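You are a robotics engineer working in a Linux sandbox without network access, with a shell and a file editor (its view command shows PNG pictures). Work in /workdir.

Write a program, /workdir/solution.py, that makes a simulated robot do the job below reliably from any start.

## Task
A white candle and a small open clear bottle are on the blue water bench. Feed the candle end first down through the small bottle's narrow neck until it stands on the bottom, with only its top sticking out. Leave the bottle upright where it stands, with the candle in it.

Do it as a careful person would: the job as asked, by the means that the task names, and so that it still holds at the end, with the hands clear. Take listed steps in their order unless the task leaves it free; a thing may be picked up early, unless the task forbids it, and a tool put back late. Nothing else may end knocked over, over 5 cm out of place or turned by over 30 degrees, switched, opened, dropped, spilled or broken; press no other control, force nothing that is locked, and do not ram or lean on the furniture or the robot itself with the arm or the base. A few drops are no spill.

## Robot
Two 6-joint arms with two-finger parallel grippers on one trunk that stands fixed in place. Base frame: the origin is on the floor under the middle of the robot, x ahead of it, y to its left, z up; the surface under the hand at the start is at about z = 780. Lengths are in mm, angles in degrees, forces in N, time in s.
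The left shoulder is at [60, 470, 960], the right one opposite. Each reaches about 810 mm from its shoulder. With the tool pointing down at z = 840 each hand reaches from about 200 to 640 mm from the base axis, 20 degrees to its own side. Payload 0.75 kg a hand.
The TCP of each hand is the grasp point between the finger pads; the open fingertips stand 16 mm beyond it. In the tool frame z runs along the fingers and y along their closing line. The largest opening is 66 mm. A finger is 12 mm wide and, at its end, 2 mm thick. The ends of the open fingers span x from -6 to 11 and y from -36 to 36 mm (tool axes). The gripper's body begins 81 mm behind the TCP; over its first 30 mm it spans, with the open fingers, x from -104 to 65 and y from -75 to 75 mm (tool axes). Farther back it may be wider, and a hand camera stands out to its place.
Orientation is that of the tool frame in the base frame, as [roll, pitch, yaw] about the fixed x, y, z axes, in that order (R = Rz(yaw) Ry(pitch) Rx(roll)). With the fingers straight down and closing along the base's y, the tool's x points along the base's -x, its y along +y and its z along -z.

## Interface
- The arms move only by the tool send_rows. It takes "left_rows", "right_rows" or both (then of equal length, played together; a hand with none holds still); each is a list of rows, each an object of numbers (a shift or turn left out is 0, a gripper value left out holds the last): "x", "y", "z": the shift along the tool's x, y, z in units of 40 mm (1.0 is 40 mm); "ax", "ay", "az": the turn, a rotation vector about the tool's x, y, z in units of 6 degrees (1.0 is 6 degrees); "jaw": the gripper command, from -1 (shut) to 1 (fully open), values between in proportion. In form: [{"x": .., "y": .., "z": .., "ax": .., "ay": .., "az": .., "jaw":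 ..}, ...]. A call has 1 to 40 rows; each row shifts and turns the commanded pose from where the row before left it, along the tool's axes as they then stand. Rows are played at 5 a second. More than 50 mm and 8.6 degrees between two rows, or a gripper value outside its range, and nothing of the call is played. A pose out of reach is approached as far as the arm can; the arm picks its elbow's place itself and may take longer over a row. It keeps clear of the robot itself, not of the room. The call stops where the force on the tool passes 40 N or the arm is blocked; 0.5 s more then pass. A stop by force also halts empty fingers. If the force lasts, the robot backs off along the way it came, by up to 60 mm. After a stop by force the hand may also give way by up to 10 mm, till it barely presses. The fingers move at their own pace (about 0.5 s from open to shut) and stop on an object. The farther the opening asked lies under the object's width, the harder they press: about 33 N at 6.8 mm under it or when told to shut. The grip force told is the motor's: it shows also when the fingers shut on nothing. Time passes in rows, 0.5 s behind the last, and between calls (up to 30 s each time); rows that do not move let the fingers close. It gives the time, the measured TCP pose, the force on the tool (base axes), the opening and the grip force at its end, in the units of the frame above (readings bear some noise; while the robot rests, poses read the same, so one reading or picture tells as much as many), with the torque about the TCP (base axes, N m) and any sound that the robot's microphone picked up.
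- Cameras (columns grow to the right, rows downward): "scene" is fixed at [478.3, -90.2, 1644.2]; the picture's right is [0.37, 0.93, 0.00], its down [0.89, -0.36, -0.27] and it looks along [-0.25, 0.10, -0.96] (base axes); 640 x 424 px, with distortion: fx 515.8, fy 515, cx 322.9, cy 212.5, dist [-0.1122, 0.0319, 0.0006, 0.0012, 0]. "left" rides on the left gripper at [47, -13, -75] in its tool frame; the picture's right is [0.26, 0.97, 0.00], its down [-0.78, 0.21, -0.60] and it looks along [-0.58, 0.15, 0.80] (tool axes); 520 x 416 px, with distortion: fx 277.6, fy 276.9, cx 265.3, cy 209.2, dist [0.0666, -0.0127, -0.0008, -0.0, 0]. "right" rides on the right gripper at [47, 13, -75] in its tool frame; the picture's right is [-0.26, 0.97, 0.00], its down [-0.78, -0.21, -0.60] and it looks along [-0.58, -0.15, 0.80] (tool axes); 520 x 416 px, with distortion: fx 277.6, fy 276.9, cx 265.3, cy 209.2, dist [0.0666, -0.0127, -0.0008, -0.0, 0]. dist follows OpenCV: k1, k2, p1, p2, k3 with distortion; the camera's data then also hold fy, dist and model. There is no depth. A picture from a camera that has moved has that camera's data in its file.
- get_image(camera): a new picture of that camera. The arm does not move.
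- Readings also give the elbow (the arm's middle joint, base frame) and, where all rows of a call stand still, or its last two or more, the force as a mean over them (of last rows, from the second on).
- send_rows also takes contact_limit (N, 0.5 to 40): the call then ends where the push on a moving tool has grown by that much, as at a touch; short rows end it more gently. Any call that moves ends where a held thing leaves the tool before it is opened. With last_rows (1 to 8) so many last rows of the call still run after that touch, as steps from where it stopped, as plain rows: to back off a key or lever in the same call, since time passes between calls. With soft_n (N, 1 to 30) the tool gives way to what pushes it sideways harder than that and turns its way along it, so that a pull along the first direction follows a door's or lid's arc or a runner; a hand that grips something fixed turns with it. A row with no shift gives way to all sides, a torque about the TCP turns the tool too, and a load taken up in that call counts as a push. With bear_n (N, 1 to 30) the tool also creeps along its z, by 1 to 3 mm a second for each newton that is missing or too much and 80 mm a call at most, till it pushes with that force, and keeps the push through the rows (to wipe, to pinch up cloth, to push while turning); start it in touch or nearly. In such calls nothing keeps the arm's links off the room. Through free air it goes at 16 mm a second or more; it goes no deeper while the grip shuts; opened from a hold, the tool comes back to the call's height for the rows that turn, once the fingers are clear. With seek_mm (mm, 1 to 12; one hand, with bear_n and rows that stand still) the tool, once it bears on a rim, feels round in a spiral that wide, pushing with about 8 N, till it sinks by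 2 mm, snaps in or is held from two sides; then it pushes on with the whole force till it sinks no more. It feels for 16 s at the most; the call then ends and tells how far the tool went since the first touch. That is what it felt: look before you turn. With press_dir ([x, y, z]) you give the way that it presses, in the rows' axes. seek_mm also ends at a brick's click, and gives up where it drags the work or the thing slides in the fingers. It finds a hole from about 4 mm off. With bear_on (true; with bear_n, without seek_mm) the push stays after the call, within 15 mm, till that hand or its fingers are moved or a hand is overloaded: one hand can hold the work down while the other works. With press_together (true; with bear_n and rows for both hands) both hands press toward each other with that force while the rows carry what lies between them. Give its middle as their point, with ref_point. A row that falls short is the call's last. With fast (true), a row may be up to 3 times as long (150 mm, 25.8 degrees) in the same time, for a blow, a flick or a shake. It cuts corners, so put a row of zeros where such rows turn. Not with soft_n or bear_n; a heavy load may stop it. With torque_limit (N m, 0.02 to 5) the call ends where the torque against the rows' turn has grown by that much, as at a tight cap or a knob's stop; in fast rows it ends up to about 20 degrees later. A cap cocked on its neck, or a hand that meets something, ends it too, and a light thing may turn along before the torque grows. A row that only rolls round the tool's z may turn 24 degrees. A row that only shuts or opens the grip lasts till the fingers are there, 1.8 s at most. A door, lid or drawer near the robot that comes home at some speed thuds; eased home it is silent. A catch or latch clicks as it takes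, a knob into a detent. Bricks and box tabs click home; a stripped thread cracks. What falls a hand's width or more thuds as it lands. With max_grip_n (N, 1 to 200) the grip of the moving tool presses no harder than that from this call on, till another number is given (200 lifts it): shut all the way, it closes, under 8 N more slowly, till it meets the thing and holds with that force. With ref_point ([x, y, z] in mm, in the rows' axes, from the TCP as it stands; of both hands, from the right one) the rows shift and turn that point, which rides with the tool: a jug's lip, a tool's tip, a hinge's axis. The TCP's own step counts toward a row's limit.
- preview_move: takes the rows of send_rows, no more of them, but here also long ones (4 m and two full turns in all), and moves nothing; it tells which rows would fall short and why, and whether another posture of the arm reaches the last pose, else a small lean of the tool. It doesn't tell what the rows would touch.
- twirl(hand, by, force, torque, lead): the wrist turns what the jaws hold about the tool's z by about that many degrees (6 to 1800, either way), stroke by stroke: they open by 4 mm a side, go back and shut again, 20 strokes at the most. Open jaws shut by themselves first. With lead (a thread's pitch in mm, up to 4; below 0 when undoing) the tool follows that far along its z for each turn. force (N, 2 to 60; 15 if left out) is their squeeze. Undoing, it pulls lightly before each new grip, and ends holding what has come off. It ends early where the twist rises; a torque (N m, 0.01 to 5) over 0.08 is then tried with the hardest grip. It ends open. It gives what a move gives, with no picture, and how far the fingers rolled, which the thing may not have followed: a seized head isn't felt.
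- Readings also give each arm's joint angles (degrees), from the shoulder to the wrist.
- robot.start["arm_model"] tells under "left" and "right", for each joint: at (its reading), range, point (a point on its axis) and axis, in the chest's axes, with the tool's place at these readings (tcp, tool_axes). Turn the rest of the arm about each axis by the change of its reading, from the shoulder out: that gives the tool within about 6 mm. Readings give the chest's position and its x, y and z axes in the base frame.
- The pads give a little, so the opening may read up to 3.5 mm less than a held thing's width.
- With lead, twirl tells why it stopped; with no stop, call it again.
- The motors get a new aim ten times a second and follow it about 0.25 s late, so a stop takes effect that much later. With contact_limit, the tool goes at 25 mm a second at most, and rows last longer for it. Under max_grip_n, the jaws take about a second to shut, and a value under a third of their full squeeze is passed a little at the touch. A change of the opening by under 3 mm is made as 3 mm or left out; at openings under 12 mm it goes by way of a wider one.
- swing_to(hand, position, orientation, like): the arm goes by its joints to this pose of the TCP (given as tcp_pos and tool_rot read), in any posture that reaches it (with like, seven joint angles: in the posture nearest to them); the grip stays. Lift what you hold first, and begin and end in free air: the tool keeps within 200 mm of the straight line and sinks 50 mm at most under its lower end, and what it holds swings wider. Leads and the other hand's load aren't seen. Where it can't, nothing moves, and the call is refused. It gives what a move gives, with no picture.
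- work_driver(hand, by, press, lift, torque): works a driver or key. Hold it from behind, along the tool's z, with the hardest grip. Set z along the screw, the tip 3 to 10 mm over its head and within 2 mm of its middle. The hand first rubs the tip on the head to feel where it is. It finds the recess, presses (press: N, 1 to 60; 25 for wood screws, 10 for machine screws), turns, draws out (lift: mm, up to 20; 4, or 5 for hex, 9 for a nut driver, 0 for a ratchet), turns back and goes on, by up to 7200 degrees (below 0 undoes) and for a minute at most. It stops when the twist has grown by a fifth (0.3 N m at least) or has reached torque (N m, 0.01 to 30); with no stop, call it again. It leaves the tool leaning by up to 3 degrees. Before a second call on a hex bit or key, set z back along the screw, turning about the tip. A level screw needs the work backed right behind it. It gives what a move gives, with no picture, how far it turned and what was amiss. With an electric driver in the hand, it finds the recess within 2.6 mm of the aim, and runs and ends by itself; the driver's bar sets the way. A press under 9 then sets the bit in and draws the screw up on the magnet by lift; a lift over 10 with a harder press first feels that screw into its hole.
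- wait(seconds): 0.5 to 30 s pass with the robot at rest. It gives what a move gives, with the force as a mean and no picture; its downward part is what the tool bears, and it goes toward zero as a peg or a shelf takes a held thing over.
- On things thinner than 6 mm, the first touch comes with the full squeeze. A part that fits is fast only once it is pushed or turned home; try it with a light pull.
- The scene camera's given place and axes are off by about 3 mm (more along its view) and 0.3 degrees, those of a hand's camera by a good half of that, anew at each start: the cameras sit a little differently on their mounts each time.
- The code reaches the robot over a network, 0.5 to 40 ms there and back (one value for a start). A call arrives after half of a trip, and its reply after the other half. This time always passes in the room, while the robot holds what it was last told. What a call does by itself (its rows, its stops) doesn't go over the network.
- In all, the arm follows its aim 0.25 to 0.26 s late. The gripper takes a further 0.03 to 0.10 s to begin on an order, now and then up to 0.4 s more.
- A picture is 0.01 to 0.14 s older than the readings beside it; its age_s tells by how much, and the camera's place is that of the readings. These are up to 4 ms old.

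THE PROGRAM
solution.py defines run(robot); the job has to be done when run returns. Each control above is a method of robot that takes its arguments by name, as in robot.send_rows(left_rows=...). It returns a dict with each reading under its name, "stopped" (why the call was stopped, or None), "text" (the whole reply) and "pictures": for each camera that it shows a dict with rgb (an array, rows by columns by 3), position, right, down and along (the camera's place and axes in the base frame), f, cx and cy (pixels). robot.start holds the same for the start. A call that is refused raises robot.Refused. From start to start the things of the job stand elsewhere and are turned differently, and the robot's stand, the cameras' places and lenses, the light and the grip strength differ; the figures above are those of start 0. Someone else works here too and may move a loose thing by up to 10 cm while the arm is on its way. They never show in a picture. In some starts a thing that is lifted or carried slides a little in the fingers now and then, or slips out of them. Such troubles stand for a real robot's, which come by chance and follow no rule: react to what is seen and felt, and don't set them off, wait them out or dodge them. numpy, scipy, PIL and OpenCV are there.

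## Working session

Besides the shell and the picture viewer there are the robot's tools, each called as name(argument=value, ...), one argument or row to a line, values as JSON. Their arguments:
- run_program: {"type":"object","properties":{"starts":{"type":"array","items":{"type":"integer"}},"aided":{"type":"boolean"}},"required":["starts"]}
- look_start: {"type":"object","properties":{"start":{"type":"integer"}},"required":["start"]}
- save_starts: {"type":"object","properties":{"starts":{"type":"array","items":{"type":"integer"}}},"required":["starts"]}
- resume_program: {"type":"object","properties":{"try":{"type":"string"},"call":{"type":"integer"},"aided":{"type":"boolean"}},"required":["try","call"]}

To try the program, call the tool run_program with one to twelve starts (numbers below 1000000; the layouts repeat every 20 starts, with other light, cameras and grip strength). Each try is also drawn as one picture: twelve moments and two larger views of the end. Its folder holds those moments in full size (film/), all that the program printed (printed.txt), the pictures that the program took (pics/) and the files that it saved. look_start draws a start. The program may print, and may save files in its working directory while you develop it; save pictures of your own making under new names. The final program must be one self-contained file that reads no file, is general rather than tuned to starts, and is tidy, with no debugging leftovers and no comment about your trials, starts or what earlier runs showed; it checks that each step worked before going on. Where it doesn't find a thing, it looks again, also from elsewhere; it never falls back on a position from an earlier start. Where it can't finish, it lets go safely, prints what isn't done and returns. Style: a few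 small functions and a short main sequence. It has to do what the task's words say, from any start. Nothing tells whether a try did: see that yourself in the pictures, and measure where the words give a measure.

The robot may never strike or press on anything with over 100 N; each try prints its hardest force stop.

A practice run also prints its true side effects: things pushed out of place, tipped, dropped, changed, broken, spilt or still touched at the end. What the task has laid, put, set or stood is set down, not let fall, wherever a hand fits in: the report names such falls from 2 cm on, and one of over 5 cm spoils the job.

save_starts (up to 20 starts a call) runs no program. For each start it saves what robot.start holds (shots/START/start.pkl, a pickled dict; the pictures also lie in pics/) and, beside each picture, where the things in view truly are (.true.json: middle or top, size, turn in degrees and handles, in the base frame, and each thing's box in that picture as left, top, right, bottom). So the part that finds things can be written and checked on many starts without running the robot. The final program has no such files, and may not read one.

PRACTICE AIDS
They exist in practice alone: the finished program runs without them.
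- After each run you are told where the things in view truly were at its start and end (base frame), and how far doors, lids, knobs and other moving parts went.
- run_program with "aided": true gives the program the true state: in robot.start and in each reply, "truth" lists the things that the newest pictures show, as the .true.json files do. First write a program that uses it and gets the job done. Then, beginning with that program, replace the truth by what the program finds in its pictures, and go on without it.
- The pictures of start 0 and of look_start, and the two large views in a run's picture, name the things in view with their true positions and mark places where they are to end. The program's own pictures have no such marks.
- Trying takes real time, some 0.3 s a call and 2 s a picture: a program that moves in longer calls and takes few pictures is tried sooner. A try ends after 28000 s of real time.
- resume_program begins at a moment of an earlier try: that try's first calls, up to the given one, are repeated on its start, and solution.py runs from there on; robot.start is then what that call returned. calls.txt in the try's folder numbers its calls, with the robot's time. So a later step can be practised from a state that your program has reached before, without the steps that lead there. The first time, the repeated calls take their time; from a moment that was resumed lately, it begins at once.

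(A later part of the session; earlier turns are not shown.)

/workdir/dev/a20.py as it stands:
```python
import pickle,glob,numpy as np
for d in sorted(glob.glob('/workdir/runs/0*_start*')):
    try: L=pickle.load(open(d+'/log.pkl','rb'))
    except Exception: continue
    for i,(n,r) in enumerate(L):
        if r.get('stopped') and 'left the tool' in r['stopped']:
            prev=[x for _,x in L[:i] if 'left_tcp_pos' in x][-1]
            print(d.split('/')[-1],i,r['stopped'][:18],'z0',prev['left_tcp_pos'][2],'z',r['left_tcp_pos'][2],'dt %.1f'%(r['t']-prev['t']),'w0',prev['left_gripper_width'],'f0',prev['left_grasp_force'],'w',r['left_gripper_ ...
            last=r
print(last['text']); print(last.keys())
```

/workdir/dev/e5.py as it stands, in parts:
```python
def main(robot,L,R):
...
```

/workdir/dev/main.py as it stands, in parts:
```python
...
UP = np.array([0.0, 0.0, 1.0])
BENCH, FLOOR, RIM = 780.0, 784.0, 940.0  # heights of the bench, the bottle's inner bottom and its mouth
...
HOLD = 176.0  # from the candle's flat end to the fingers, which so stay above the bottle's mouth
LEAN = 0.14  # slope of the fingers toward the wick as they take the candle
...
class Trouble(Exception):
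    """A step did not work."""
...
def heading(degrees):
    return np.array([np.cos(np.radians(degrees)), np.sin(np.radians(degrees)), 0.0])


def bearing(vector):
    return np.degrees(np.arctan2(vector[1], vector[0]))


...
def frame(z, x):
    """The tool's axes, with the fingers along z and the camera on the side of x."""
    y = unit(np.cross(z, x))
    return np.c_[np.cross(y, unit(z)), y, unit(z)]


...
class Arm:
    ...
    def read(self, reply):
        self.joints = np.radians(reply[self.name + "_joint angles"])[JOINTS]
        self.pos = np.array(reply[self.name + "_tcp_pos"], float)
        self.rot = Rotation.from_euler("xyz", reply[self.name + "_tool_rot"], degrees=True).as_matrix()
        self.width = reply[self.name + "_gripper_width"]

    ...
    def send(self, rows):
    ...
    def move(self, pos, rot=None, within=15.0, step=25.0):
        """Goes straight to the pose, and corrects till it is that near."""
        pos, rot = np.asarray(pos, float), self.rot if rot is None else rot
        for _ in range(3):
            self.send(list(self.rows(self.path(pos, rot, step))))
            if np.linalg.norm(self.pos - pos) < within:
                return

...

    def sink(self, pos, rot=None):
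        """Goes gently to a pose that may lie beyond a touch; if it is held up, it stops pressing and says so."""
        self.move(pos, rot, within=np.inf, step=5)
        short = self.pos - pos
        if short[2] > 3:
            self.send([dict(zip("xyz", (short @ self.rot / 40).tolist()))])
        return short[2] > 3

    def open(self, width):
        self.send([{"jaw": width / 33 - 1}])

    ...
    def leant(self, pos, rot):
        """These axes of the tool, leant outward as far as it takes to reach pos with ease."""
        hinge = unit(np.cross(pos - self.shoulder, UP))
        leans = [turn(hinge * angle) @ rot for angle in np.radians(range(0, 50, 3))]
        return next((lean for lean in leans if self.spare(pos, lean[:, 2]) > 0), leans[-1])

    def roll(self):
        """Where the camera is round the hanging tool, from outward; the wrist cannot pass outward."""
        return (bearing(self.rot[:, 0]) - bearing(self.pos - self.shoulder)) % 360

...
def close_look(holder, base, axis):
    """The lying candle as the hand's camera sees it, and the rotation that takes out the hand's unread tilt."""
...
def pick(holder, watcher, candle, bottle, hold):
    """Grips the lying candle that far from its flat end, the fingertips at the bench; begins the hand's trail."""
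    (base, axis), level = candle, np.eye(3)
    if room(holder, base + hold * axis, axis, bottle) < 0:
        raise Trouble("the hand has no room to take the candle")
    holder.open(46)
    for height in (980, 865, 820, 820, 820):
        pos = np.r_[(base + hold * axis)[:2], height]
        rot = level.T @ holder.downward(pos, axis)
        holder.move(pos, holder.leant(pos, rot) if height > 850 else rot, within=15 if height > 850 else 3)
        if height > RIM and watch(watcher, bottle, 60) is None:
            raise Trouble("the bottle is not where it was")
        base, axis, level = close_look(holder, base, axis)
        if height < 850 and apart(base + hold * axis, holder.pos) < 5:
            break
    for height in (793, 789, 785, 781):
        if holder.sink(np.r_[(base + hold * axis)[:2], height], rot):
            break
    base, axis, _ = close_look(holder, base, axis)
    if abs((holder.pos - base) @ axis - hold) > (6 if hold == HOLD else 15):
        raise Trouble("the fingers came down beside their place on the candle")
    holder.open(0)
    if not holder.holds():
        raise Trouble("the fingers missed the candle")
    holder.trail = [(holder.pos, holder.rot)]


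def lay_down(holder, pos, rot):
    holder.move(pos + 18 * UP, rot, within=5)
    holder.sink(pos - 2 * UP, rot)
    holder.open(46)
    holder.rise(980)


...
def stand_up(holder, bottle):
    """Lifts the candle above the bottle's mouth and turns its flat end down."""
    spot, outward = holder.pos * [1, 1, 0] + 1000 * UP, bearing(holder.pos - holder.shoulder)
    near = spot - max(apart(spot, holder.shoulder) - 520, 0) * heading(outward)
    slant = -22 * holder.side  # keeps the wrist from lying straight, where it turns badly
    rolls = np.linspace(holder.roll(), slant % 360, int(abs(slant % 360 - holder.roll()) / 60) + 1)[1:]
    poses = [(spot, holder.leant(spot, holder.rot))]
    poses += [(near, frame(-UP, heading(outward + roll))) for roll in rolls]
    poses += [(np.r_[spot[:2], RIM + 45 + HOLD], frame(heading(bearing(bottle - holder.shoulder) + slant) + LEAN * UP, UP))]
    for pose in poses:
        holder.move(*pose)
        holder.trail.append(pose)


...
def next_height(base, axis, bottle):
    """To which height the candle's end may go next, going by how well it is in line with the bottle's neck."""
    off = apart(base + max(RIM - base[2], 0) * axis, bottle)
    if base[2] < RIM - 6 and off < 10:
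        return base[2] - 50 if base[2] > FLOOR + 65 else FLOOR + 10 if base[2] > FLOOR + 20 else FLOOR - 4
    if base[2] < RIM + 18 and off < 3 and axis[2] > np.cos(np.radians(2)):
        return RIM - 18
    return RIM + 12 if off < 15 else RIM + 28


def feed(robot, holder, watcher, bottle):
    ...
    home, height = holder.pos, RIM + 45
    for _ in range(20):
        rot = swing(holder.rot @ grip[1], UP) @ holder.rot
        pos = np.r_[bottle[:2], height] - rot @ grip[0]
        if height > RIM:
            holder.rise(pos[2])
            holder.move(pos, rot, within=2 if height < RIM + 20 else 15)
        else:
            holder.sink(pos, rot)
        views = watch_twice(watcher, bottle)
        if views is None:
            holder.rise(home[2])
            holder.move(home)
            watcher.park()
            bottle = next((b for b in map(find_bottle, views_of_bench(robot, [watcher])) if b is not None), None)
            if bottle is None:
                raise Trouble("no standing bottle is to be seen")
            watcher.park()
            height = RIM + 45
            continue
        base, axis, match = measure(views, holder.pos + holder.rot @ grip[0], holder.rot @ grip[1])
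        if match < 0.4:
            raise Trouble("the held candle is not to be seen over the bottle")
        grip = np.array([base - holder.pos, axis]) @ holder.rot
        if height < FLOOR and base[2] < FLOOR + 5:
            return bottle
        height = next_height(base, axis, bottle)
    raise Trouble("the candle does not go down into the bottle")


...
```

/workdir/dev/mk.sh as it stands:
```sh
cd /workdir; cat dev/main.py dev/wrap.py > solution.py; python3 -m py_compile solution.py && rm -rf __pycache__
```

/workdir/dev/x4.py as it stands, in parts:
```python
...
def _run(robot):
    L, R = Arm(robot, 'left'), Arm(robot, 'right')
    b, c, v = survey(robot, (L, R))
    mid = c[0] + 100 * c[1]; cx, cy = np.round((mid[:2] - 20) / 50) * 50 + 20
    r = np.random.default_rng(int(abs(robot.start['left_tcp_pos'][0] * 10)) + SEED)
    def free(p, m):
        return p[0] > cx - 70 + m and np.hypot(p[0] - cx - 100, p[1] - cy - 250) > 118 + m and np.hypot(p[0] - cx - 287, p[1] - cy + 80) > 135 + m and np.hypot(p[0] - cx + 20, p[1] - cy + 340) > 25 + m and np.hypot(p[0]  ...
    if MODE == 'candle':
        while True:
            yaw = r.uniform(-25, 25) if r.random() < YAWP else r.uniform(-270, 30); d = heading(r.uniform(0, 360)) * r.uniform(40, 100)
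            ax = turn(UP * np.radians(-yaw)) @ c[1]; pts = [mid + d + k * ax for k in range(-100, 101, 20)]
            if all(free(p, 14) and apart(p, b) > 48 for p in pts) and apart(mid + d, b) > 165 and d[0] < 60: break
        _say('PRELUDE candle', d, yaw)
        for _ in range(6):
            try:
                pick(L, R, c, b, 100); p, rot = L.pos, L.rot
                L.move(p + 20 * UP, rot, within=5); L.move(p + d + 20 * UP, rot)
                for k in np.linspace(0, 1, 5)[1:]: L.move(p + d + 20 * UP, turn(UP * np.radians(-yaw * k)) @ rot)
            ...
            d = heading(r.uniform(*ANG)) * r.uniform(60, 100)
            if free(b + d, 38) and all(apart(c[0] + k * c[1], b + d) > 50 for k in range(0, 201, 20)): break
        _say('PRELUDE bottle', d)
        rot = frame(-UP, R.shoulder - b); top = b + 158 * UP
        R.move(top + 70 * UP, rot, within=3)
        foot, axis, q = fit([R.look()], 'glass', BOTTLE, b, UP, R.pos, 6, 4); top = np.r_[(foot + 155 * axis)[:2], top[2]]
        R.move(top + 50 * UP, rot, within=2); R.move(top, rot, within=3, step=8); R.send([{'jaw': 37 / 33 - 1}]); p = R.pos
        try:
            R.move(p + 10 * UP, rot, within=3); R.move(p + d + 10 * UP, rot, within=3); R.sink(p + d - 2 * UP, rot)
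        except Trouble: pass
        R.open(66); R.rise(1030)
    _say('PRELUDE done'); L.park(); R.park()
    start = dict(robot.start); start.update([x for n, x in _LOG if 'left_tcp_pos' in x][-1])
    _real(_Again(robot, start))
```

```bash
cd /workdir && python3 - <<'E'
s=open('dev/main.py').read()
def rep(a,b):
    global s
    assert s.count(a)==1,(s.count(a),a)
    s=s.replace(a,b)
i=s.index('    def sink(');j=s.index('    def open(')
s=s[:i]+'''    def creep(self, pos, rot=None):
        self.move(pos, rot, within=np.inf, step=5)

    def touch_down(self):
        """Goes down in small steps till the tool follows no more, and then stops pressing."""
        for _ in range(10):
            height = self.pos[2]
            self.creep(self.pos - 4 * UP)
            if self.pos[2] > height - 1.2:
                return self.send([dict(zip("xyz", (4 * UP @ self.rot / 40).tolist()))])
        raise Trouble("the hand met nothing on its way down")

'''+s[j:]
rep('''    for height in (793, 789, 785, 781):
        if holder.sink(np.r_[(base + hold * axis)[:2], height], rot):
            break
    base, axis, _ = close_look(holder, base, axis)
    if abs((holder.pos - base) @ axis - hold) > (6 if hold == HOLD else 15):
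''','''    holder.creep(np.r_[(base + hold * axis)[:2], BENCH + 20], rot)
    holder.touch_down()
    base, axis, _ = close_look(holder, base, axis)
    if abs((holder.pos - base) @ axis - hold) > (6 if hold == HOLD else 15) or holder.pos[2] > base[2] + 20:
''')
rep('''    holder.sink(pos - 2 * UP, rot)
''','''    holder.creep(pos + 4 * UP, rot)
    holder.touch_down()
''')
rep('''        return base[2] - 50 if base[2] > FLOOR + 65 else FLOOR + 10 if base[2] > FLOOR + 20 else FLOOR - 4
''','''        return base[2] - 50 if base[2] > FLOOR + 65 else FLOOR + 10 if base[2] > FLOOR + 20 else FLOOR
''')
rep('''        else:
            holder.sink(pos, rot)
''','''        elif height > FLOOR:
            holder.creep(pos, rot)
        else:
            holder.touch_down()
''')
rep("if height < FLOOR and base[2] < FLOOR + 5:","if height == FLOOR and base[2] < FLOOR + 6:")
open('dev/main.py','w').write(s)
E
sed -i 's/r.uniform(-270, 30)/r.uniform(30, 270)/; s/R.sink(p + d - 2 \* UP, rot)/R.touch_down()/' dev/x4.py
(cat dev/main.py dev/wrap.py; echo "MODE='candle'; SEED=1; YAWP=0.0"; cat dev/x4.py) > solution.py; python3 -m py_compile solution.py; rm -rf __pycache__
```

```text
(no output)
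```

run_program(
  starts=[0,3,10,13,14,2],
  aided=true,
)

```text
start 0: the program ran to its end; ended at 121 s after 85 calls; force stops 0; side effects: none; picture: runs/015_start0/film.png
truly, at the start (base frame, mm): candle middle [420.0, 70.0, 789.0], turned 0.0 degrees; school bottle top [391.0, -156.0, 784.0], turned 115.0 degrees; school water bottle middle [391.0, -156.0, 860.0], turned 115.0 degrees; urn tap lever middle [535.0, -340.0, 953.0], turned to 0.0 degrees (shut 0.0, open 60.0); bottle cap middle [400.0, -270.0, 788.0], turned -90.0 degrees; urn heat dial middle [582.0, -280.0, 831.0], turned to 180.0 degrees (shut 180.0, open 0.0); urn middle [665.0, -340.0, 975.0], turned -90.0 degrees; hand-wash bucket tap middle [595.0, 320.0, 1009.0], turned to 0.0 degrees (shut 0.0, open 90.0); catch basin middle [520.0, 320.0, 815.0], turned 134.0 degrees; bottled water with its pump middle [707.0, -10.0, 960.0], turned -90.0 degrees
truly, at the end (base frame, mm): candle middle [394.0, -157.0, 884.0], turned -7.0 degrees; urn tap lever middle [535.0, -340.0, 953.0], turned to 0.0 degrees (shut 0.0, open 60.0); school water bottle middle [391.0, -156.0, 860.0], turned 115.0 degrees; bottle cap middle [400.0, -270.0, 788.0], turned -90.0 degrees; hand-wash bucket tap middle [595.0, 320.0, 1009.0], turned to 0.0 degrees (shut 0.0, open 90.0); blue drinking cup middle [421.0, 520.0, 833.0], turned -12.0 degrees; catch basin middle [520.0, 320.0, 815.0], turned 134.0 degrees; urn heat dial middle [582.0, -280.0, 831.0], turned to 180.0 degrees (shut 180.0, open 0.0)
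truly, parts that move: urn tap lever turns from 0 (shut) to 60 (open) degrees: 0 at the start, 0 to 0 on the way, 0 at the end; urn heat dial turns from 180 (shut) to 0 (open) degrees: 180 at the start, 180 to 180 on the way, 180 at the end; hand-wash bucket tap turns from 0 (shut) to 90 (open) degrees: 0 at the start, 0 to 0 on the way, 0 at the end
The candle stands in the bottle.

start 3: the program ran to its end; ended at 100 s after 87 calls; force stops 0; side effects: none; picture: runs/015_start3/film.png
truly, at the start (base frame, mm): candle middle [420.0, 120.0, 789.0], turned 0.0 degrees; school bottle top [402.0, -97.0, 784.0], turned -100.0 degrees; school water bottle middle [402.0, -97.0, 860.0], turned -100.0 degrees; urn tap lever middle [535.0, -290.0, 953.0], turned to 0.0 degrees (shut 0.0, open 60.0); hand-wash bucket tap middle [595.0, 370.0, 1009.0], turned to 0.0 degrees (shut 0.0, open 90.0); bottle cap middle [400.0, -220.0, 788.0], turned -90.0 degrees; catch basin middle [520.0, 370.0, 815.0], turned 134.0 degrees; urn heat dial middle [582.0, -230.0, 831.0], turned to 180.0 degrees (shut 180.0, open 0.0); bottled water with its pump middle [707.0, 40.0, 960.0], turned -90.0 degrees; hand-wash bucket middle [727.0, 370.0, 1080.0], turned -90.0 degrees; blue drinking cup middle [421.0, 570.0, 833.0], turned -12.0 degrees; bucket riser middle [750.0, 370.0, 870.0], turned -90.0 degrees; urn middle [665.0, -290.0, 975.0], turned -90.0 degrees
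truly, at the end (base frame, mm): candle middle [535.0, 50.0, 789.0], turned 19.0 degrees; school bottle top [402.0, -97.0, 784.0], turned -100.0 degrees; urn tap lever middle [535.0, -290.0, 953.0], turned to 0.0 degrees (shut 0.0, open 60.0); bottle cap middle [400.0, -220.0, 788.0], turned -90.0 degrees; hand-wash bucket tap middle [595.0, 370.0, 1009.0], turned to 0.0 degrees (shut 0.0, open 90.0); school water bottle middle [402.0, -97.0, 860.0], turned -100.0 degrees; catch basin middle [520.0, 370.0, 815.0], turned 134.0 degrees; blue drinking cup middle [421.0, 570.0, 833.0], turned -12.0 degrees; urn heat dial middle [582.0, -230.0, 831.0], turned to 180.0 degrees (shut 180.0, open 0.0)
truly, parts that move: urn tap lever turns from 0 (shut) to 60 (open) degrees: 0 at the start, 0 to 0 on the way, 0 at the end; hand-wash bucket tap turns from 0 (shut) to 90 (open) degrees: 0 at the start, 0 to 0 on the way, 0 at the end; urn heat dial turns from 180 (shut) to 0 (open) degrees: 180 at the start, 180 to 180 on the way, 180 at the end
Not done: the hand has no room to take the candle.

start 10: the program ran to its end; ended at 142 s after 96 calls; force stops 0; side effects: none; picture: runs/015_start10/film.png
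truly, at the start (base frame, mm): candle middle [420.0, 120.0, 789.0], turned 0.0 degrees; school bottle top [407.0, -142.0, 784.0], turned 8.0 degrees; school water bottle middle [407.0, -142.0, 860.0], turned 8.0 degrees; bottle cap middle [400.0, -220.0, 788.0], turned -90.0 degrees; urn tap lever middle [535.0, -290.0, 953.0], turned to 0.0 degrees (shut 0.0, open 60.0); catch basin middle [520.0, 370.0, 815.0], turned 134.0 degrees; bottled water with its pump middle [707.0, 40.0, 960.0], turned -90.0 degrees; urn heat dial middle [582.0, -230.0, 831.0], turned to 180.0 degrees (shut 180.0, open 0.0)
truly, at the end (base frame, mm): candle middle [409.0, -140.0, 884.0], turned 8.0 degrees; urn tap lever middle [535.0, -290.0, 953.0], turned to 0.0 degrees (shut 0.0, open 60.0); school water bottle middle [407.0, -142.0, 860.0], turned 8.0 degrees; bottle cap middle [400.0, -220.0, 788.0], turned -90.0 degrees; catch basin middle [520.0, 370.0, 815.0], turned 134.0 degrees; urn heat dial middle [582.0, -230.0, 831.0], turned to 180.0 degrees (shut 180.0, open 0.0); urn lid middle [691.0, -290.0, 1187.0], turned -90.0 degrees
truly, parts that move: urn tap lever turns from 0 (shut) to 60 (open) degrees: 0 at the start, 0 to 0 on the way, 0 at the end; urn heat dial turns from 180 (shut) to 0 (open) degrees: 180 at the start, 180 to 180 on the way, 180 at the end; water treatment plunger slides from 0 (shut) to 16 (open) mm: -0 at the start, -0 to -0 on the way, -0 at the end; hand-wash bucket tap turns from 0 (shut) to 90 (open) degrees: 0 at the start, 0 to 0 on the way, 0 at the end
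The candle stands in the bottle.

start 13: the program ran to its end; ended at 115 s after 89 calls; force stops 0; side effects: none; picture: runs/015_start13/film.png
truly, at the start (base frame, mm): candle middle [370.0, 120.0, 789.0], turned 0.0 degrees; school bottle top [341.0, -105.0, 784.0], turned -122.0 degrees; urn tap lever middle [485.0, -290.0, 953.0], turned to 0.0 degrees (shut 0.0, open 60.0); school water bottle middle [341.0, -105.0, 860.0], turned -122.0 degrees; bottle cap middle [350.0, -220.0, 788.0], turned -90.0 degrees; urn heat dial middle [532.0, -230.0, 831.0], turned to 180.0 degrees (shut 180.0, open 0.0); urn middle [615.0, -290.0, 975.0], turned -90.0 degrees; urn lid middle [641.0, -290.0, 1187.0], turned -90.0 degrees; bottled water with its pump middle [657.0, 40.0, 960.0], turned -90.0 degrees; catch basin middle [470.0, 370.0, 815.0], turned 134.0 degrees
truly, at the end (base frame, mm): candle middle [500.0, 16.0, 789.0], turned -12.0 degrees; urn tap lever middle [485.0, -290.0, 953.0], turned to 0.0 degrees (shut 0.0, open 60.0); bottle cap middle [350.0, -220.0, 788.0], turned -90.0 degrees; school water bottle middle [341.0, -105.0, 860.0], turned -122.0 degrees; catch basin middle [470.0, 370.0, 815.0], turned 134.0 degrees; urn heat dial middle [532.0, -230.0, 831.0], turned to 180.0 degrees (shut 180.0, open 0.0); urn lid middle [641.0, -290.0, 1187.0], turned -90.0 degrees; hand-wash bucket middle [677.0, 370.0, 1080.0], turned -90.0 degrees; urn middle [615.0, -290.0, 975.0], turned -90.0 degrees
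truly, parts that move: urn tap lever turns from 0 (shut) to 60 (open) degrees: 0 at the start, 0 to 0 on the way, 0 at the end; urn heat dial turns from 180 (shut) to 0 (open) degrees: 180 at the start, 180 to 180 on the way, 180 at the end; hand-wash bucket tap turns from 0 (shut) to 90 (open) degrees: 0 at the start, 0 to 0 on the way, 0 at the end
Not done: the hand has no room to take the candle.

start 14: the program ran to its end; ended at 111 s after 90 calls; force stops 0; side effects: none; picture: runs/015_start14/film.png
truly, at the start (base frame, mm): candle middle [370.0, 70.0, 789.0], turned 0.0 degrees; school bottle top [357.0, -173.0, 784.0], turned 147.0 degrees; school water bottle middle [357.0, -173.0, 860.0], turned 147.0 degrees; urn tap lever middle [485.0, -340.0, 953.0], turned to 0.0 degrees (shut 0.0, open 60.0); bottle cap middle [350.0, -270.0, 788.0], turned -90.0 degrees; urn heat dial middle [532.0, -280.0, 831.0], turned to 180.0 degrees (shut 180.0, open 0.0); urn middle [615.0, -340.0, 975.0], turned -90.0 degrees; urn lid middle [641.0, -340.0, 1187.0], turned -90.0 degrees; hand-wash bucket tap middle [545.0, 320.0, 1009.0], turned to 0.0 degrees (shut 0.0, open 90.0); bottled water with its pump middle [657.0, -10.0, 960.0], turned -90.0 degrees; catch basin middle [470.0, 320.0, 815.0], turned 134.0 degrees
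truly, at the end (base frame, mm): candle middle [507.0, 17.0, 789.0], turned 178.0 degrees; school bottle top [357.0, -173.0, 784.0], turned 147.0 degrees; urn tap lever middle [485.0, -340.0, 953.0], turned to 0.0 degrees (shut 0.0, open 60.0); school water bottle middle [357.0, -173.0, 860.0], turned 147.0 degrees; bottle cap middle [350.0, -270.0, 788.0], turned -90.0 degrees; blue drinking cup middle [371.0, 520.0, 833.0], turned -12.0 degrees; catch basin middle [470.0, 320.0, 815.0], turned 134.0 degrees; urn heat dial middle [532.0, -280.0, 831.0], turned to 180.0 degrees (shut 180.0, open 0.0); urn lid middle [641.0, -340.0, 1187.0], turned -90.0 degrees; urn middle [615.0, -340.0, 975.0], turned -90.0 degrees; hand-wash bucket middle [677.0, 320.0, 1080.0], turned -90.0 degrees
truly, parts that move: urn tap lever turns from 0 (shut) to 60 (open) degrees: 0 at the start, 0 to 0 on the way, 0 at the end; urn heat dial turns from 180 (shut) to 0 (open) degrees: 180 at the start, 180 to 180 on the way, 180 at the end; hand-wash bucket tap turns from 0 (shut) to 90 (open) degrees: 0 at the start, 0 to 0 on the way, 0 at the end; filter tap turns from 0 (shut) to 90 (open) degrees: 0 at the start, 0 to 0 on the way, 0 at the end
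Not done: the hand has no room to take the candle.

start 2: the program ran to its end; ended at 103 s after 89 calls; force stops 0; side effects: none; picture: runs/015_start2/film.png
truly, at the start (base frame, mm): candle middle [370.0, 120.0, 789.0], turned 0.0 degrees; school bottle top [370.0, -103.0, 784.0], turned 92.0 degrees; school water bottle middle [370.0, -103.0, 860.0], turned 92.0 degrees; urn tap lever middle [485.0, -290.0, 953.0], turned to 0.0 degrees (shut 0.0, open 60.0); bottle cap middle [350.0, -220.0, 788.0], turned -90.0 degrees; catch basin middle [470.0, 370.0, 815.0], turned 134.0 degrees; urn heat dial middle [532.0, -230.0, 831.0], turned to 180.0 degrees (shut 180.0, open 0.0); bottled water with its pump middle [657.0, 40.0, 960.0], turned -90.0 degrees; hand-wash bucket middle [677.0, 370.0, 1080.0], turned -90.0 degrees; bucket riser middle [700.0, 370.0, 870.0], turned -90.0 degrees; urn middle [615.0, -290.0, 975.0], turned -90.0 degrees; blue drinking cup middle [371.0, 570.0, 833.0], turned -12.0 degrees
truly, at the end (base frame, mm): candle middle [518.0, 49.0, 789.0], turned 178.0 degrees; school bottle top [370.0, -103.0, 784.0], turned 92.0 degrees; urn tap lever middle [485.0, -290.0, 953.0], turned to 0.0 degrees (shut 0.0, open 60.0); bottle cap middle [350.0, -220.0, 788.0], turned -90.0 degrees; school water bottle middle [370.0, -103.0, 860.0], turned 92.0 degrees; catch basin middle [470.0, 370.0, 815.0], turned 134.0 degrees; blue drinking cup middle [371.0, 570.0, 833.0], turned -12.0 degrees; urn heat dial middle [532.0, -230.0, 831.0], turned to 180.0 degrees (shut 180.0, open 0.0); urn middle [615.0, -290.0, 975.0], turned -90.0 degrees; hand-wash bucket middle [677.0, 370.0, 1080.0], turned -90.0 degrees
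truly, parts that move: urn tap lever turns from 0 (shut) to 60 (open) degrees: 0 at the start, 0 to 0 on the way, 0 at the end; urn heat dial turns from 180 (shut) to 0 (open) degrees: 180 at the start, 180 to 180 on the way, 180 at the end
Not done: the hand has no room to take the candle.
```

```bash
cd /workdir; grep "PRELUDE c" runs/015_*/out.txt; for s in 3 2; do awk '$1>=13 && $1<=48' runs/015_start$s/out.txt | grep -v "move r" | cut -c1-160 | head -40; echo; done
```

```text
runs/015_start0/out.txt:3 PRELUDE candle [49.1 11.8  0. ] 62.233012228232376
runs/015_start10/out.txt:3 PRELUDE candle [-11.2 -82.9   0. ] 164.6522226633766
runs/015_start13/out.txt:4 PRELUDE candle [ 49.  -12.6   0. ] 261.9182930720212
runs/015_start14/out.txt:4 PRELUDE candle [32.  25.3  0. ] 229.4575355298082
runs/015_start2/out.txt:4 PRELUDE candle [ 40.8 -39.3   0. ] 195.42006639981676
runs/015_start3/out.txt:4 PRELUDE candle [ 45.7 -37.8   0. ] 170.56916496296662
13    close_look -> ([419.3 220.6 785.3] [   1. -100.    0.] M)
14 move l [420.6 120.6 800. ] calls 1 err [-2.1 -0.9 -0.5] [0.2 0.  0.1] w 46.1 F [2.9, -2.2, 5.7] t 19.5
15 move l [418.5 119.7 795.5] calls 1 err [-0.3  0.5  1. ] [ 0.1  0.2 -0. ] w 46.1 F [-0.7, 1.5, 6.9] t 20.6
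16 move l [418.2 120.2 792.5] calls 1 err [0.4 0.  3.9] [-0.1 -0.1 -0.1] w 46.4 F [-2.7, 4.2, 14.1] t 21.8
18    close_look -> ([419.8 220.9 785.9] [   1. -100.    0.] M)
20 move l [417.4 119.3 816.4] calls 1 err [ 0.4 -0.7 -1.3] [ 0.1 -0.1 -0.3] w 19.4 F [-0.6, 1.4, -9.2] t 24.6
21 move l [463.1  81.5 816.4] calls 1 err [0.8 1.8 0.1] [-0.1 -0.2  0.3] w 19.4 F [-18.6, 15.3, 0.6] t 26.1
22 move l [463.1  81.5 816.4] calls 1 err [ 0.6 -0.8  0.1] [-0.1  0.1  0.2] w 19.4 F [-20.8, 18.1, 1.5] t 28.6
23 move l [463.1  81.5 816.4] calls 1 err [0.2 0.8 0.5] [0.2 0.2 0.1] w 19.4 F [-19.7, 19.7, 0.0] t 31.1
24 move l [463.1  81.5 816.4] calls 1 err [-0.2 -1.  -0.3] [ 0.3 -0.4  0.1] w 19.4 F [-17.8, 18.4, 2.2] t 33.6
25 move l [463.1  81.5 816.4] calls 1 err [-1.9  2.5 -4.3] [ 0.1  0.3 -0.4] w 19.4 F [17.0, -16.9, -6.7] t 36.2
26 move l [463.1  81.5 814.4] calls 1 err [ 1.4 -0.2  4. ] [-0.2 -0.3  0. ] w 19.4 F [-22.2, 21.6, 0.1] t 37.3
27 move l [463.1  81.5 800.4] calls 1 err [ 0.8 -0.2  1.9] [-0.3 -0.2 -0.1] w 19.4 F [4.2, -3.8, 3.8] t 39.0
28 move l [463.9  81.3 798.3] calls 1 err [-0.2  0.2 -1. ] [0.1 0.1 0. ] w 19.4 F [-0.3, -0.1, 4.0] t 40.1
29 move l [463.7  81.5 793.3] calls 1 err [ 0.2 -0.1  2.6] [-0.1 -0.1  0.1] w 19.4 F [11.6, -11.5, 11.0] t 41.2
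30 move l [463.9  81.4 791.9] calls 1 err [0.  0.1 3.9] [ 0.  -0.2  0.1] w 19.4 F [14.9, -14.8, 14.2] t 42.4
33 move l [465.6  82.1 980. ] calls 1 err [-2.1 -1.4 -2.8] [ 0.4  0.5 -0.1] w 46.4 F [-1.0, 1.5, -8.9] t 47.3
33 PRELUDE done
34 move l [ 463.5   80.7 1030. ] calls 1 err [-2.3  0.4 -0.4] [-0.   0.2 -0. ] w 46.4 F [19.3, -19.0, 6.7] t 48.9
35 move l [ 260.  330. 1080.] calls 1 err [0.8 1.  5.5] [-1.2 -1.   0.1] w 46.4 F [9.3, -7.5, 5.7] t 52.4
36 == survey
37    TRUTH candle [465.0, 77.0, 789.0] -170.0 90
37    find_bottle -> [ 396.7 -102.1  780. ]
37    find_candle -> ([476.9 -26.1 789. ] [-17.  99.   0.])
37 == make_room
37 == pick
39 move l [446.9 147.4 980. ] calls 1 err [-0.5  1.1 -3.8] [0.4 0.3 0. ] w 46.4 F [-18.5, 17.2, -7.9] t 58.5
42    close_look -> ([476.9 -24.8 792.5] [-17.  98.   0.] M)
43 move l [446.3 148.6 865. ] calls 1 err [2.  0.6 1. ] [-0.1 -0.   0.2] w 46.4 F [3.8, -2.1, 5.1] t 62.5
44    close_look -> ([480.6 -18.1 786.2] [-18.  98.  -0.] M)
45 move l [449.  155.1 820. ] calls 1 err [-2.2 -0.9 -1.3] [ 0.2  0.2 -0.2] w 46.4 F [3.1, -3.1, 4.9] t 63.9
46    close_look -> ([482.4 -17.9 784.3] [-18.  98.  -0.] M)
47 move l [450.7 155.2 800. ] calls 1 err [-2.9  2.6  0.1] [-0.  -0.1  0. ] w 46.4 F [3.5, -3.3, 6.0] t 65.6
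48 move l [447.8 157.8 796.1] calls 1 err [0.  0.6 0.3] [0.2 0.2 0. ] w 46.4 F [-3.4, 1.6, 6.4] t 66.8

13    close_look -> ([379.9 227.9 781.6] [  -9. -100.    0.] M)
14 move l [370.8 128.3 820. ] calls 1 err [0.  0.6 0.2] [0.3 0.1 0.1] w 46.0 F [13.1, -14.7, -4.8] t 19.5
15    close_look -> ([379.5 226.  781.9] [  -9. -100.   -0.] M)
16 move l [370.1 126.4 800. ] calls 1 err [1.3 0.6 1. ] [-0.4 -0.1 -0.4] w 46.0 F [1.8, -2.9, 5.4] t 21.5
17 move l [371.4 127.  797. ] calls 1 err [ 0.   0.1 -0.6] [0. 0. 0.] w 46.0 F [1.1, -2.0, 5.6] t 22.6
18 move l [371.4 127.1 792.4] calls 1 err [-0.3  0.4  0.7] [0.1 0.1 0.1] w 45.8 F [-2.6, 5.1, 9.2] t 23.7
19 move l [371.1 127.5 789.1] calls 1 err [ 0.5 -0.3  4. ] [-0.1 -0.1  0.1] w 45.2 F [-1.7, 2.8, 15.2] t 24.8
21    close_look -> ([379.6 228.1 782.4] [ -10. -100.    0.] M)
23 move l [371.6 126.6 813. ] calls 1 err [ 0.8 -1.  -3.1] [ 0.  -0.  -0.2] w 19.2 F [-1.8, 2.1, -10.2] t 28.0
24 move l [412.4  87.3 813. ] calls 1 err [-0.7 -0.3 -1.1] [ 0.3 -0.1  0. ] w 19.2 F [-14.5, 15.4, 1.0] t 29.5
25 move l [412.4  87.3 813. ] calls 1 err [-1.3  1.6 -0.3] [0.  0.5 0.1] w 19.2 F [-15.3, 15.3, -0.2] t 32.2
26 move l [412.4  87.3 813. ] calls 1 err [ 1.  -0.3  0.8] [ 0.1 -0.4 -0. ] w 19.2 F [-13.0, 16.0, 1.0] t 35.0
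27 move l [412.4  87.3 813. ] calls 1 err [ 0.4 -0.5 -0.4] [ 0.1 -0.  -0. ] w 19.2 F [-9.1, 10.2, 2.5] t 37.7
28 move l [412.4  87.3 813. ] calls 1 err [-0.4  0.2 -2.3] [-0.1  0.3  0. ] w 19.2 F [17.0, -18.1, -4.6] t 40.4
29 move l [412.4  87.3 811. ] calls 1 err [0.8 1.3 0.1] [ 0.2 -0.1  0. ] w 19.2 F [14.1, -15.3, -5.3] t 41.5
30 move l [412.4  87.3 797. ] calls 1 err [ 0.7 -1.3  3.6] [-0.3 -0.1  0. ] w 19.2 F [3.4, -5.2, 5.5] t 43.0
31 move l [413.1  86.  796.6] calls 1 err [-0.5  0.6 -0.4] [ 0.3  0.2 -0.1] w 19.2 F [-5.2, 5.4, 5.9] t 44.1
32 move l [412.6  86.6 792.2] calls 1 err [ 0.6 -0.6  2.9] [-0.3 -0.2  0.2] w 19.2 F [-2.5, 1.7, 9.7] t 45.2
35 move l [414.2  85.4 980. ] calls 1 err [-1.1 -0.7 -5.8] [ 0.7  0.6 -0.1] w 46.1 F [-13.7, 16.2, -8.0] t 49.6
35 PRELUDE done
36 move l [ 413.1   84.7 1030. ] calls 1 err [0.2 0.8 5.6] [-0.2 -0.3 -0.3] w 46.1 F [-2.1, 1.3, -9.2] t 51.1
37 move l [ 260.  330. 1080.] calls 1 err [-2.5  1.6  3.3] [-1.2 -0.9  0.1] w 46.1 F [9.7, -8.8, 5.6] t 54.6
38 == survey
39    TRUTH candle [409.0, 83.0, 789.0] 164.0 90
39    find_bottle -> [ 369.2 -105.1  780. ]
39    find_candle -> ([379.9 -16.6 789. ] [28. 96.  0.])
39 == make_room
39 == pick
41 move l [429.5 152.2 980. ] calls 1 err [-2.8  2.8 -3.2] [0.2 0.2 0.5] w 46.1 F [-14.9, 15.4, -5.7] t 60.9
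44    close_look -> ([374.5  -7.1 789.8] [33. 94.  0.] M)
45 move l [432.1 159.2 865. ] calls 1 err [ 2.9 -0.9  2.8] [-0.   0.  -0.3] w 46.1 F [4.4, -2.6, 5.7] t 65.0
46    close_look -> ([374.7  -4.5 788.5] [34. 94. -0.] M)
47 move l [435.4 160.7 820. ] calls 1 err [-0.3 -1.2  0.2] [ 0.  -0.1  0.2] w 46.1 F [3.7, -3.9, 4.8] t 66.4
48    close_look -> ([374.   -5.2 786. ] [35. 94. -0.] M)
```

View /workdir/runs/015_start2/film.png

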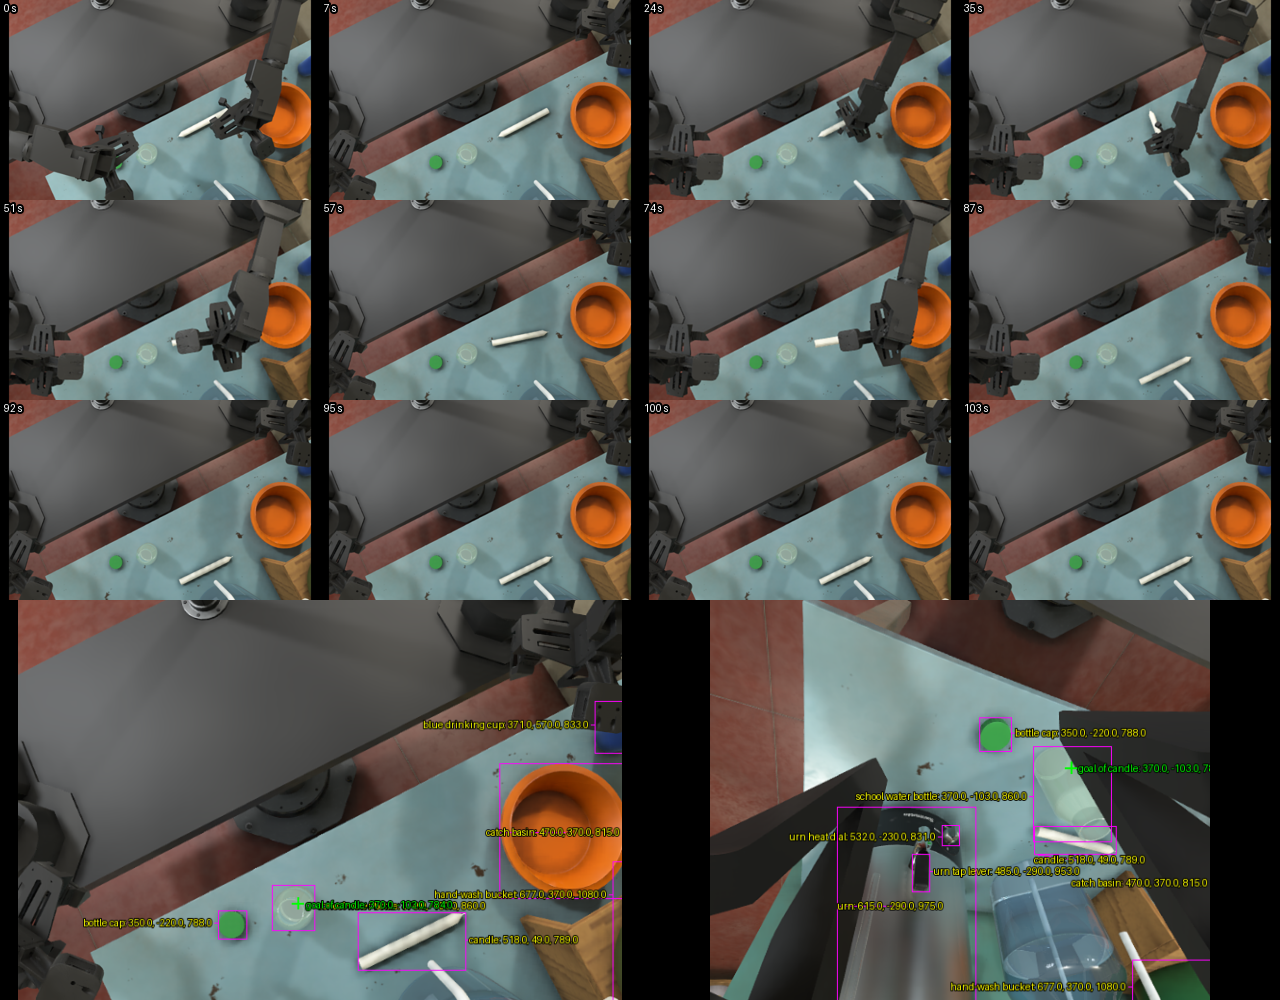

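```bash
cd /workdir; for s in 2 3 13 14; do grep -A7 "== stand_up" runs/015_start$s/out.txt | grep -v "move r" | cut -c1-200 | head -8; echo; done; cd dev; python3 a20.py | grep 015_
```

```text
53 == stand_up
54 move l [ 436.2  161.7 1000. ] calls 1 err [-0.6 -0.2 -2.1] [0.  0.1 0. ] w 19.2 F [-1.7, 1.3, -9.8] t 73.8
56 move l [ 436.2  161.7 1000. ] calls 2 err [-1.7 -2.5 -0.9] [-0.2  0.4 -0.6] w 24.1 F [-1.6, -8.7, 9.6] t 78.5
57 TROUBLE stopped in row 7 (left hand): the held thing left the tool; the commanded pose is now the measured one
57 == put_back
58 == put_back
59 == survey
60 move l [ 445.6  173.7 1030. ] calls 1 err [ 0.2  0.7 -4. ] [0.6 0.3 0. ] w 65.9 F [-17.9, 15.6, -9.7] t 83.7

52 == stand_up
53 move l [ 446.2  157.9 1000. ] calls 1 err [ 0.1  0.2 -0.3] [-0.2 -0.5  0.2] w 19.4 F [-20.0, 17.0, -9.2] t 72.3
54 move l [ 446.2  157.9 1000. ] calls 1 err [-6.  -7.  -2.9] [-0.3  0.6 -3.5] w 27.4 F [17.9, -21.4, 4.5] t 75.6
55 TROUBLE stopped in row 6 (left hand): the held thing left the tool; the commanded pose is now the measured one
55 == put_back
56 == put_back
57 == survey
58 move l [ 447.6  160.8 1030. ] calls 1 err [-1.  0. -5.] [ 0.4  0.8 -0. ] w 66.1 F [-18.7, 15.7, -8.4] t 80.5

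51 == stand_up
52 move l [ 492.5  109.9 1000. ] calls 1 err [ 0.   0.1 -3.6] [ 0.   0.2 -0. ] w 19.4 F [-0.1, -1.2, -8.5] t 79.4
53 move l [ 459.5  137.4 1000. ] calls 1 err [1.3 1.2 0.5] [ 0.1 -0.3 -0.2] w 19.4 F [22.6, -19.4, 4.9] t 82.9
55 move l [ 459.5  137.4 1000. ] calls 2 err [-5.6 -6.1 -5.8] [-0.3  0.8 -1.5] w 29.9 F [4.6, -18.7, 9.3] t 87.6
56 TROUBLE stopped in row 4 (left hand): the arm was blocked; the commanded pose is now the measured one
56 == put_back
57 move l [ 449.2  129.  1000. ] calls 1 err [-1.  -0.8 -5.3] [ 0.1  0.3 -0.5] w 19.4 F [-21.1, 17.5, -9.1] t 90.1
58 TROUBLE stopped in row 3 (left hand): the held thing left the tool; the commanded pose is now the measured one

55 == stand_up
56 move l [ 464.5  138.8 1000. ] calls 1 err [-0.5 -0.2 -1.1] [-0.1 -0.2 -0.2] w 19.4 F [-17.3, 14.9, -7.9] t 81.2
57 move l [ 462.2  140.7 1000. ] calls 1 err [ 0.2 -0.5 -0.7] [ 0.1  0.3 -0. ] w 19.4 F [22.3, -19.0, 7.4] t 84.5
58 TROUBLE stopped in row 13 (left hand): the held thing left the tool; the commanded pose is now the measured one
58 == put_back
59 == put_back
60 == survey
61 move l [ 459.8  139.9 1030. ] calls 1 err [ 0.9 -1.1 -4.3] [0.3 0.2 0.1] w 65.9 F [9.3, -6.3, -2.0] t 90.8

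015_start0 19 stopped in row 3 ( z0 796.0 z 816.9 dt 2.0 w0 19.2 f0 33.3 w 0.0 24.6 []
015_start13 58 stopped in row 3 ( z0 994.7 z 1001.6 dt 1.6 w0 19.4 f0 23.1 w 0.0 16.2 ['heard']
015_start14 58 stopped in row 13  z0 999.3 z 1000.2 dt 3.1 w0 19.4 f0 23.8 w 0.0 18.7 ['heard']
015_start2 57 stopped in row 7 ( z0 999.1 z 997.0 dt 2.0 w0 24.1 f0 32.6 w 0.0 22.3 ['heard']
015_start3 55 stopped in row 6 ( z0 997.1 z 1000.1 dt 1.8 w0 27.4 f0 25.6 w 0.0 19.7 ['heard']
```

```bash
cd /workdir && python3 - <<'E'
s=open('dev/main.py').read()
i=s.index('    spot, outward = holder.pos * [1, 1, 0]');j=s.index('    for pose in poses:')
s=s[:i]+'''    spot, clear = np.r_[holder.pos[:2], 1000], np.array([220, 200 * holder.side, 1060])
    slant = -22 * holder.side  # keeps the wrist from lying straight, where it turns badly
    rolls = np.linspace(holder.roll(), slant % 360, int(abs(slant % 360 - holder.roll()) / 60) + 1)
    poses = [(spot, holder.leant(spot, holder.rot))]
    if len(rolls) > 1:  # a wide turn is made away from the things on the bench
        poses += [(clear, frame(-UP, heading(bearing(clear - holder.shoulder) + roll))) for roll in rolls]
    fingers = heading(bearing(bottle - holder.shoulder) + slant) + LEAN * UP
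    poses += [(np.r_[spot[:2], RIM + 45 + HOLD], frame(fingers, UP))]
'''+s[j:]
open('dev/main.py','w').write(s)
E
(cat dev/main.py dev/wrap.py; echo "MODE='candle'; SEED=1; YAWP=0.0"; cat dev/x4.py) > solution.py; python3 -m py_compile solution.py; rm -rf __pycache__; grep -A9 "== stand_up" runs/015_start10/out.txt | cut -c1-150
```

```text
52 == stand_up
53 move l [ 388.8  121.8 1000. ] calls 1 err [ 0.2 -0.6 -0.9] [-0.3  0.2  0. ] w 19.4 F [-2.4, 1.2, -8.3] t 72.4
54 move l [ 388.8  121.8 1000. ] calls 1 err [-0.6  0.9  0.4] [ 0.1  0.3 -0.5] w 19.4 F [16.7, -18.3, 4.0] t 75.5
55 move l [ 388.8  121.8 1000. ] calls 1 err [0.  1.6 0.2] [-0.  -0.4  0.2] w 19.4 F [12.2, -11.3, 1.5] t 78.6
56 move l [ 388.8  121.8 1000. ] calls 1 err [ 0.3 -1.2  0.2] [-0.1 -0.1 -0.5] w 19.4 F [-13.5, 15.1, -7.3] t 81.8
57 move l [ 388.8  121.8 1161. ] calls 1 err [-0.6  0.3 -0.8] [0.2 0.2 0.4] w 19.4 F [1.0, -2.1, 5.9] t 86.1
57 == feed
58 move l [ 412.9 -138.2 1159.9] calls 1 err [ 0.7  1.7 -1.9] [ 0.2  0.1 -0. ] w 19.4 F [-12.1, 19.0, -2.8] t 89.2
59    TRUTH candle [416.0, -141.0, 1085.0] 8.0 2
60 move r [ 226.9 -179.  1060. ] calls 1 err [ 1.4 -2.5 -0.9] [-0.4 -0.8  0. ] w 66.1 F [-5.4, -13.0, -8.3] t 92.0
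```

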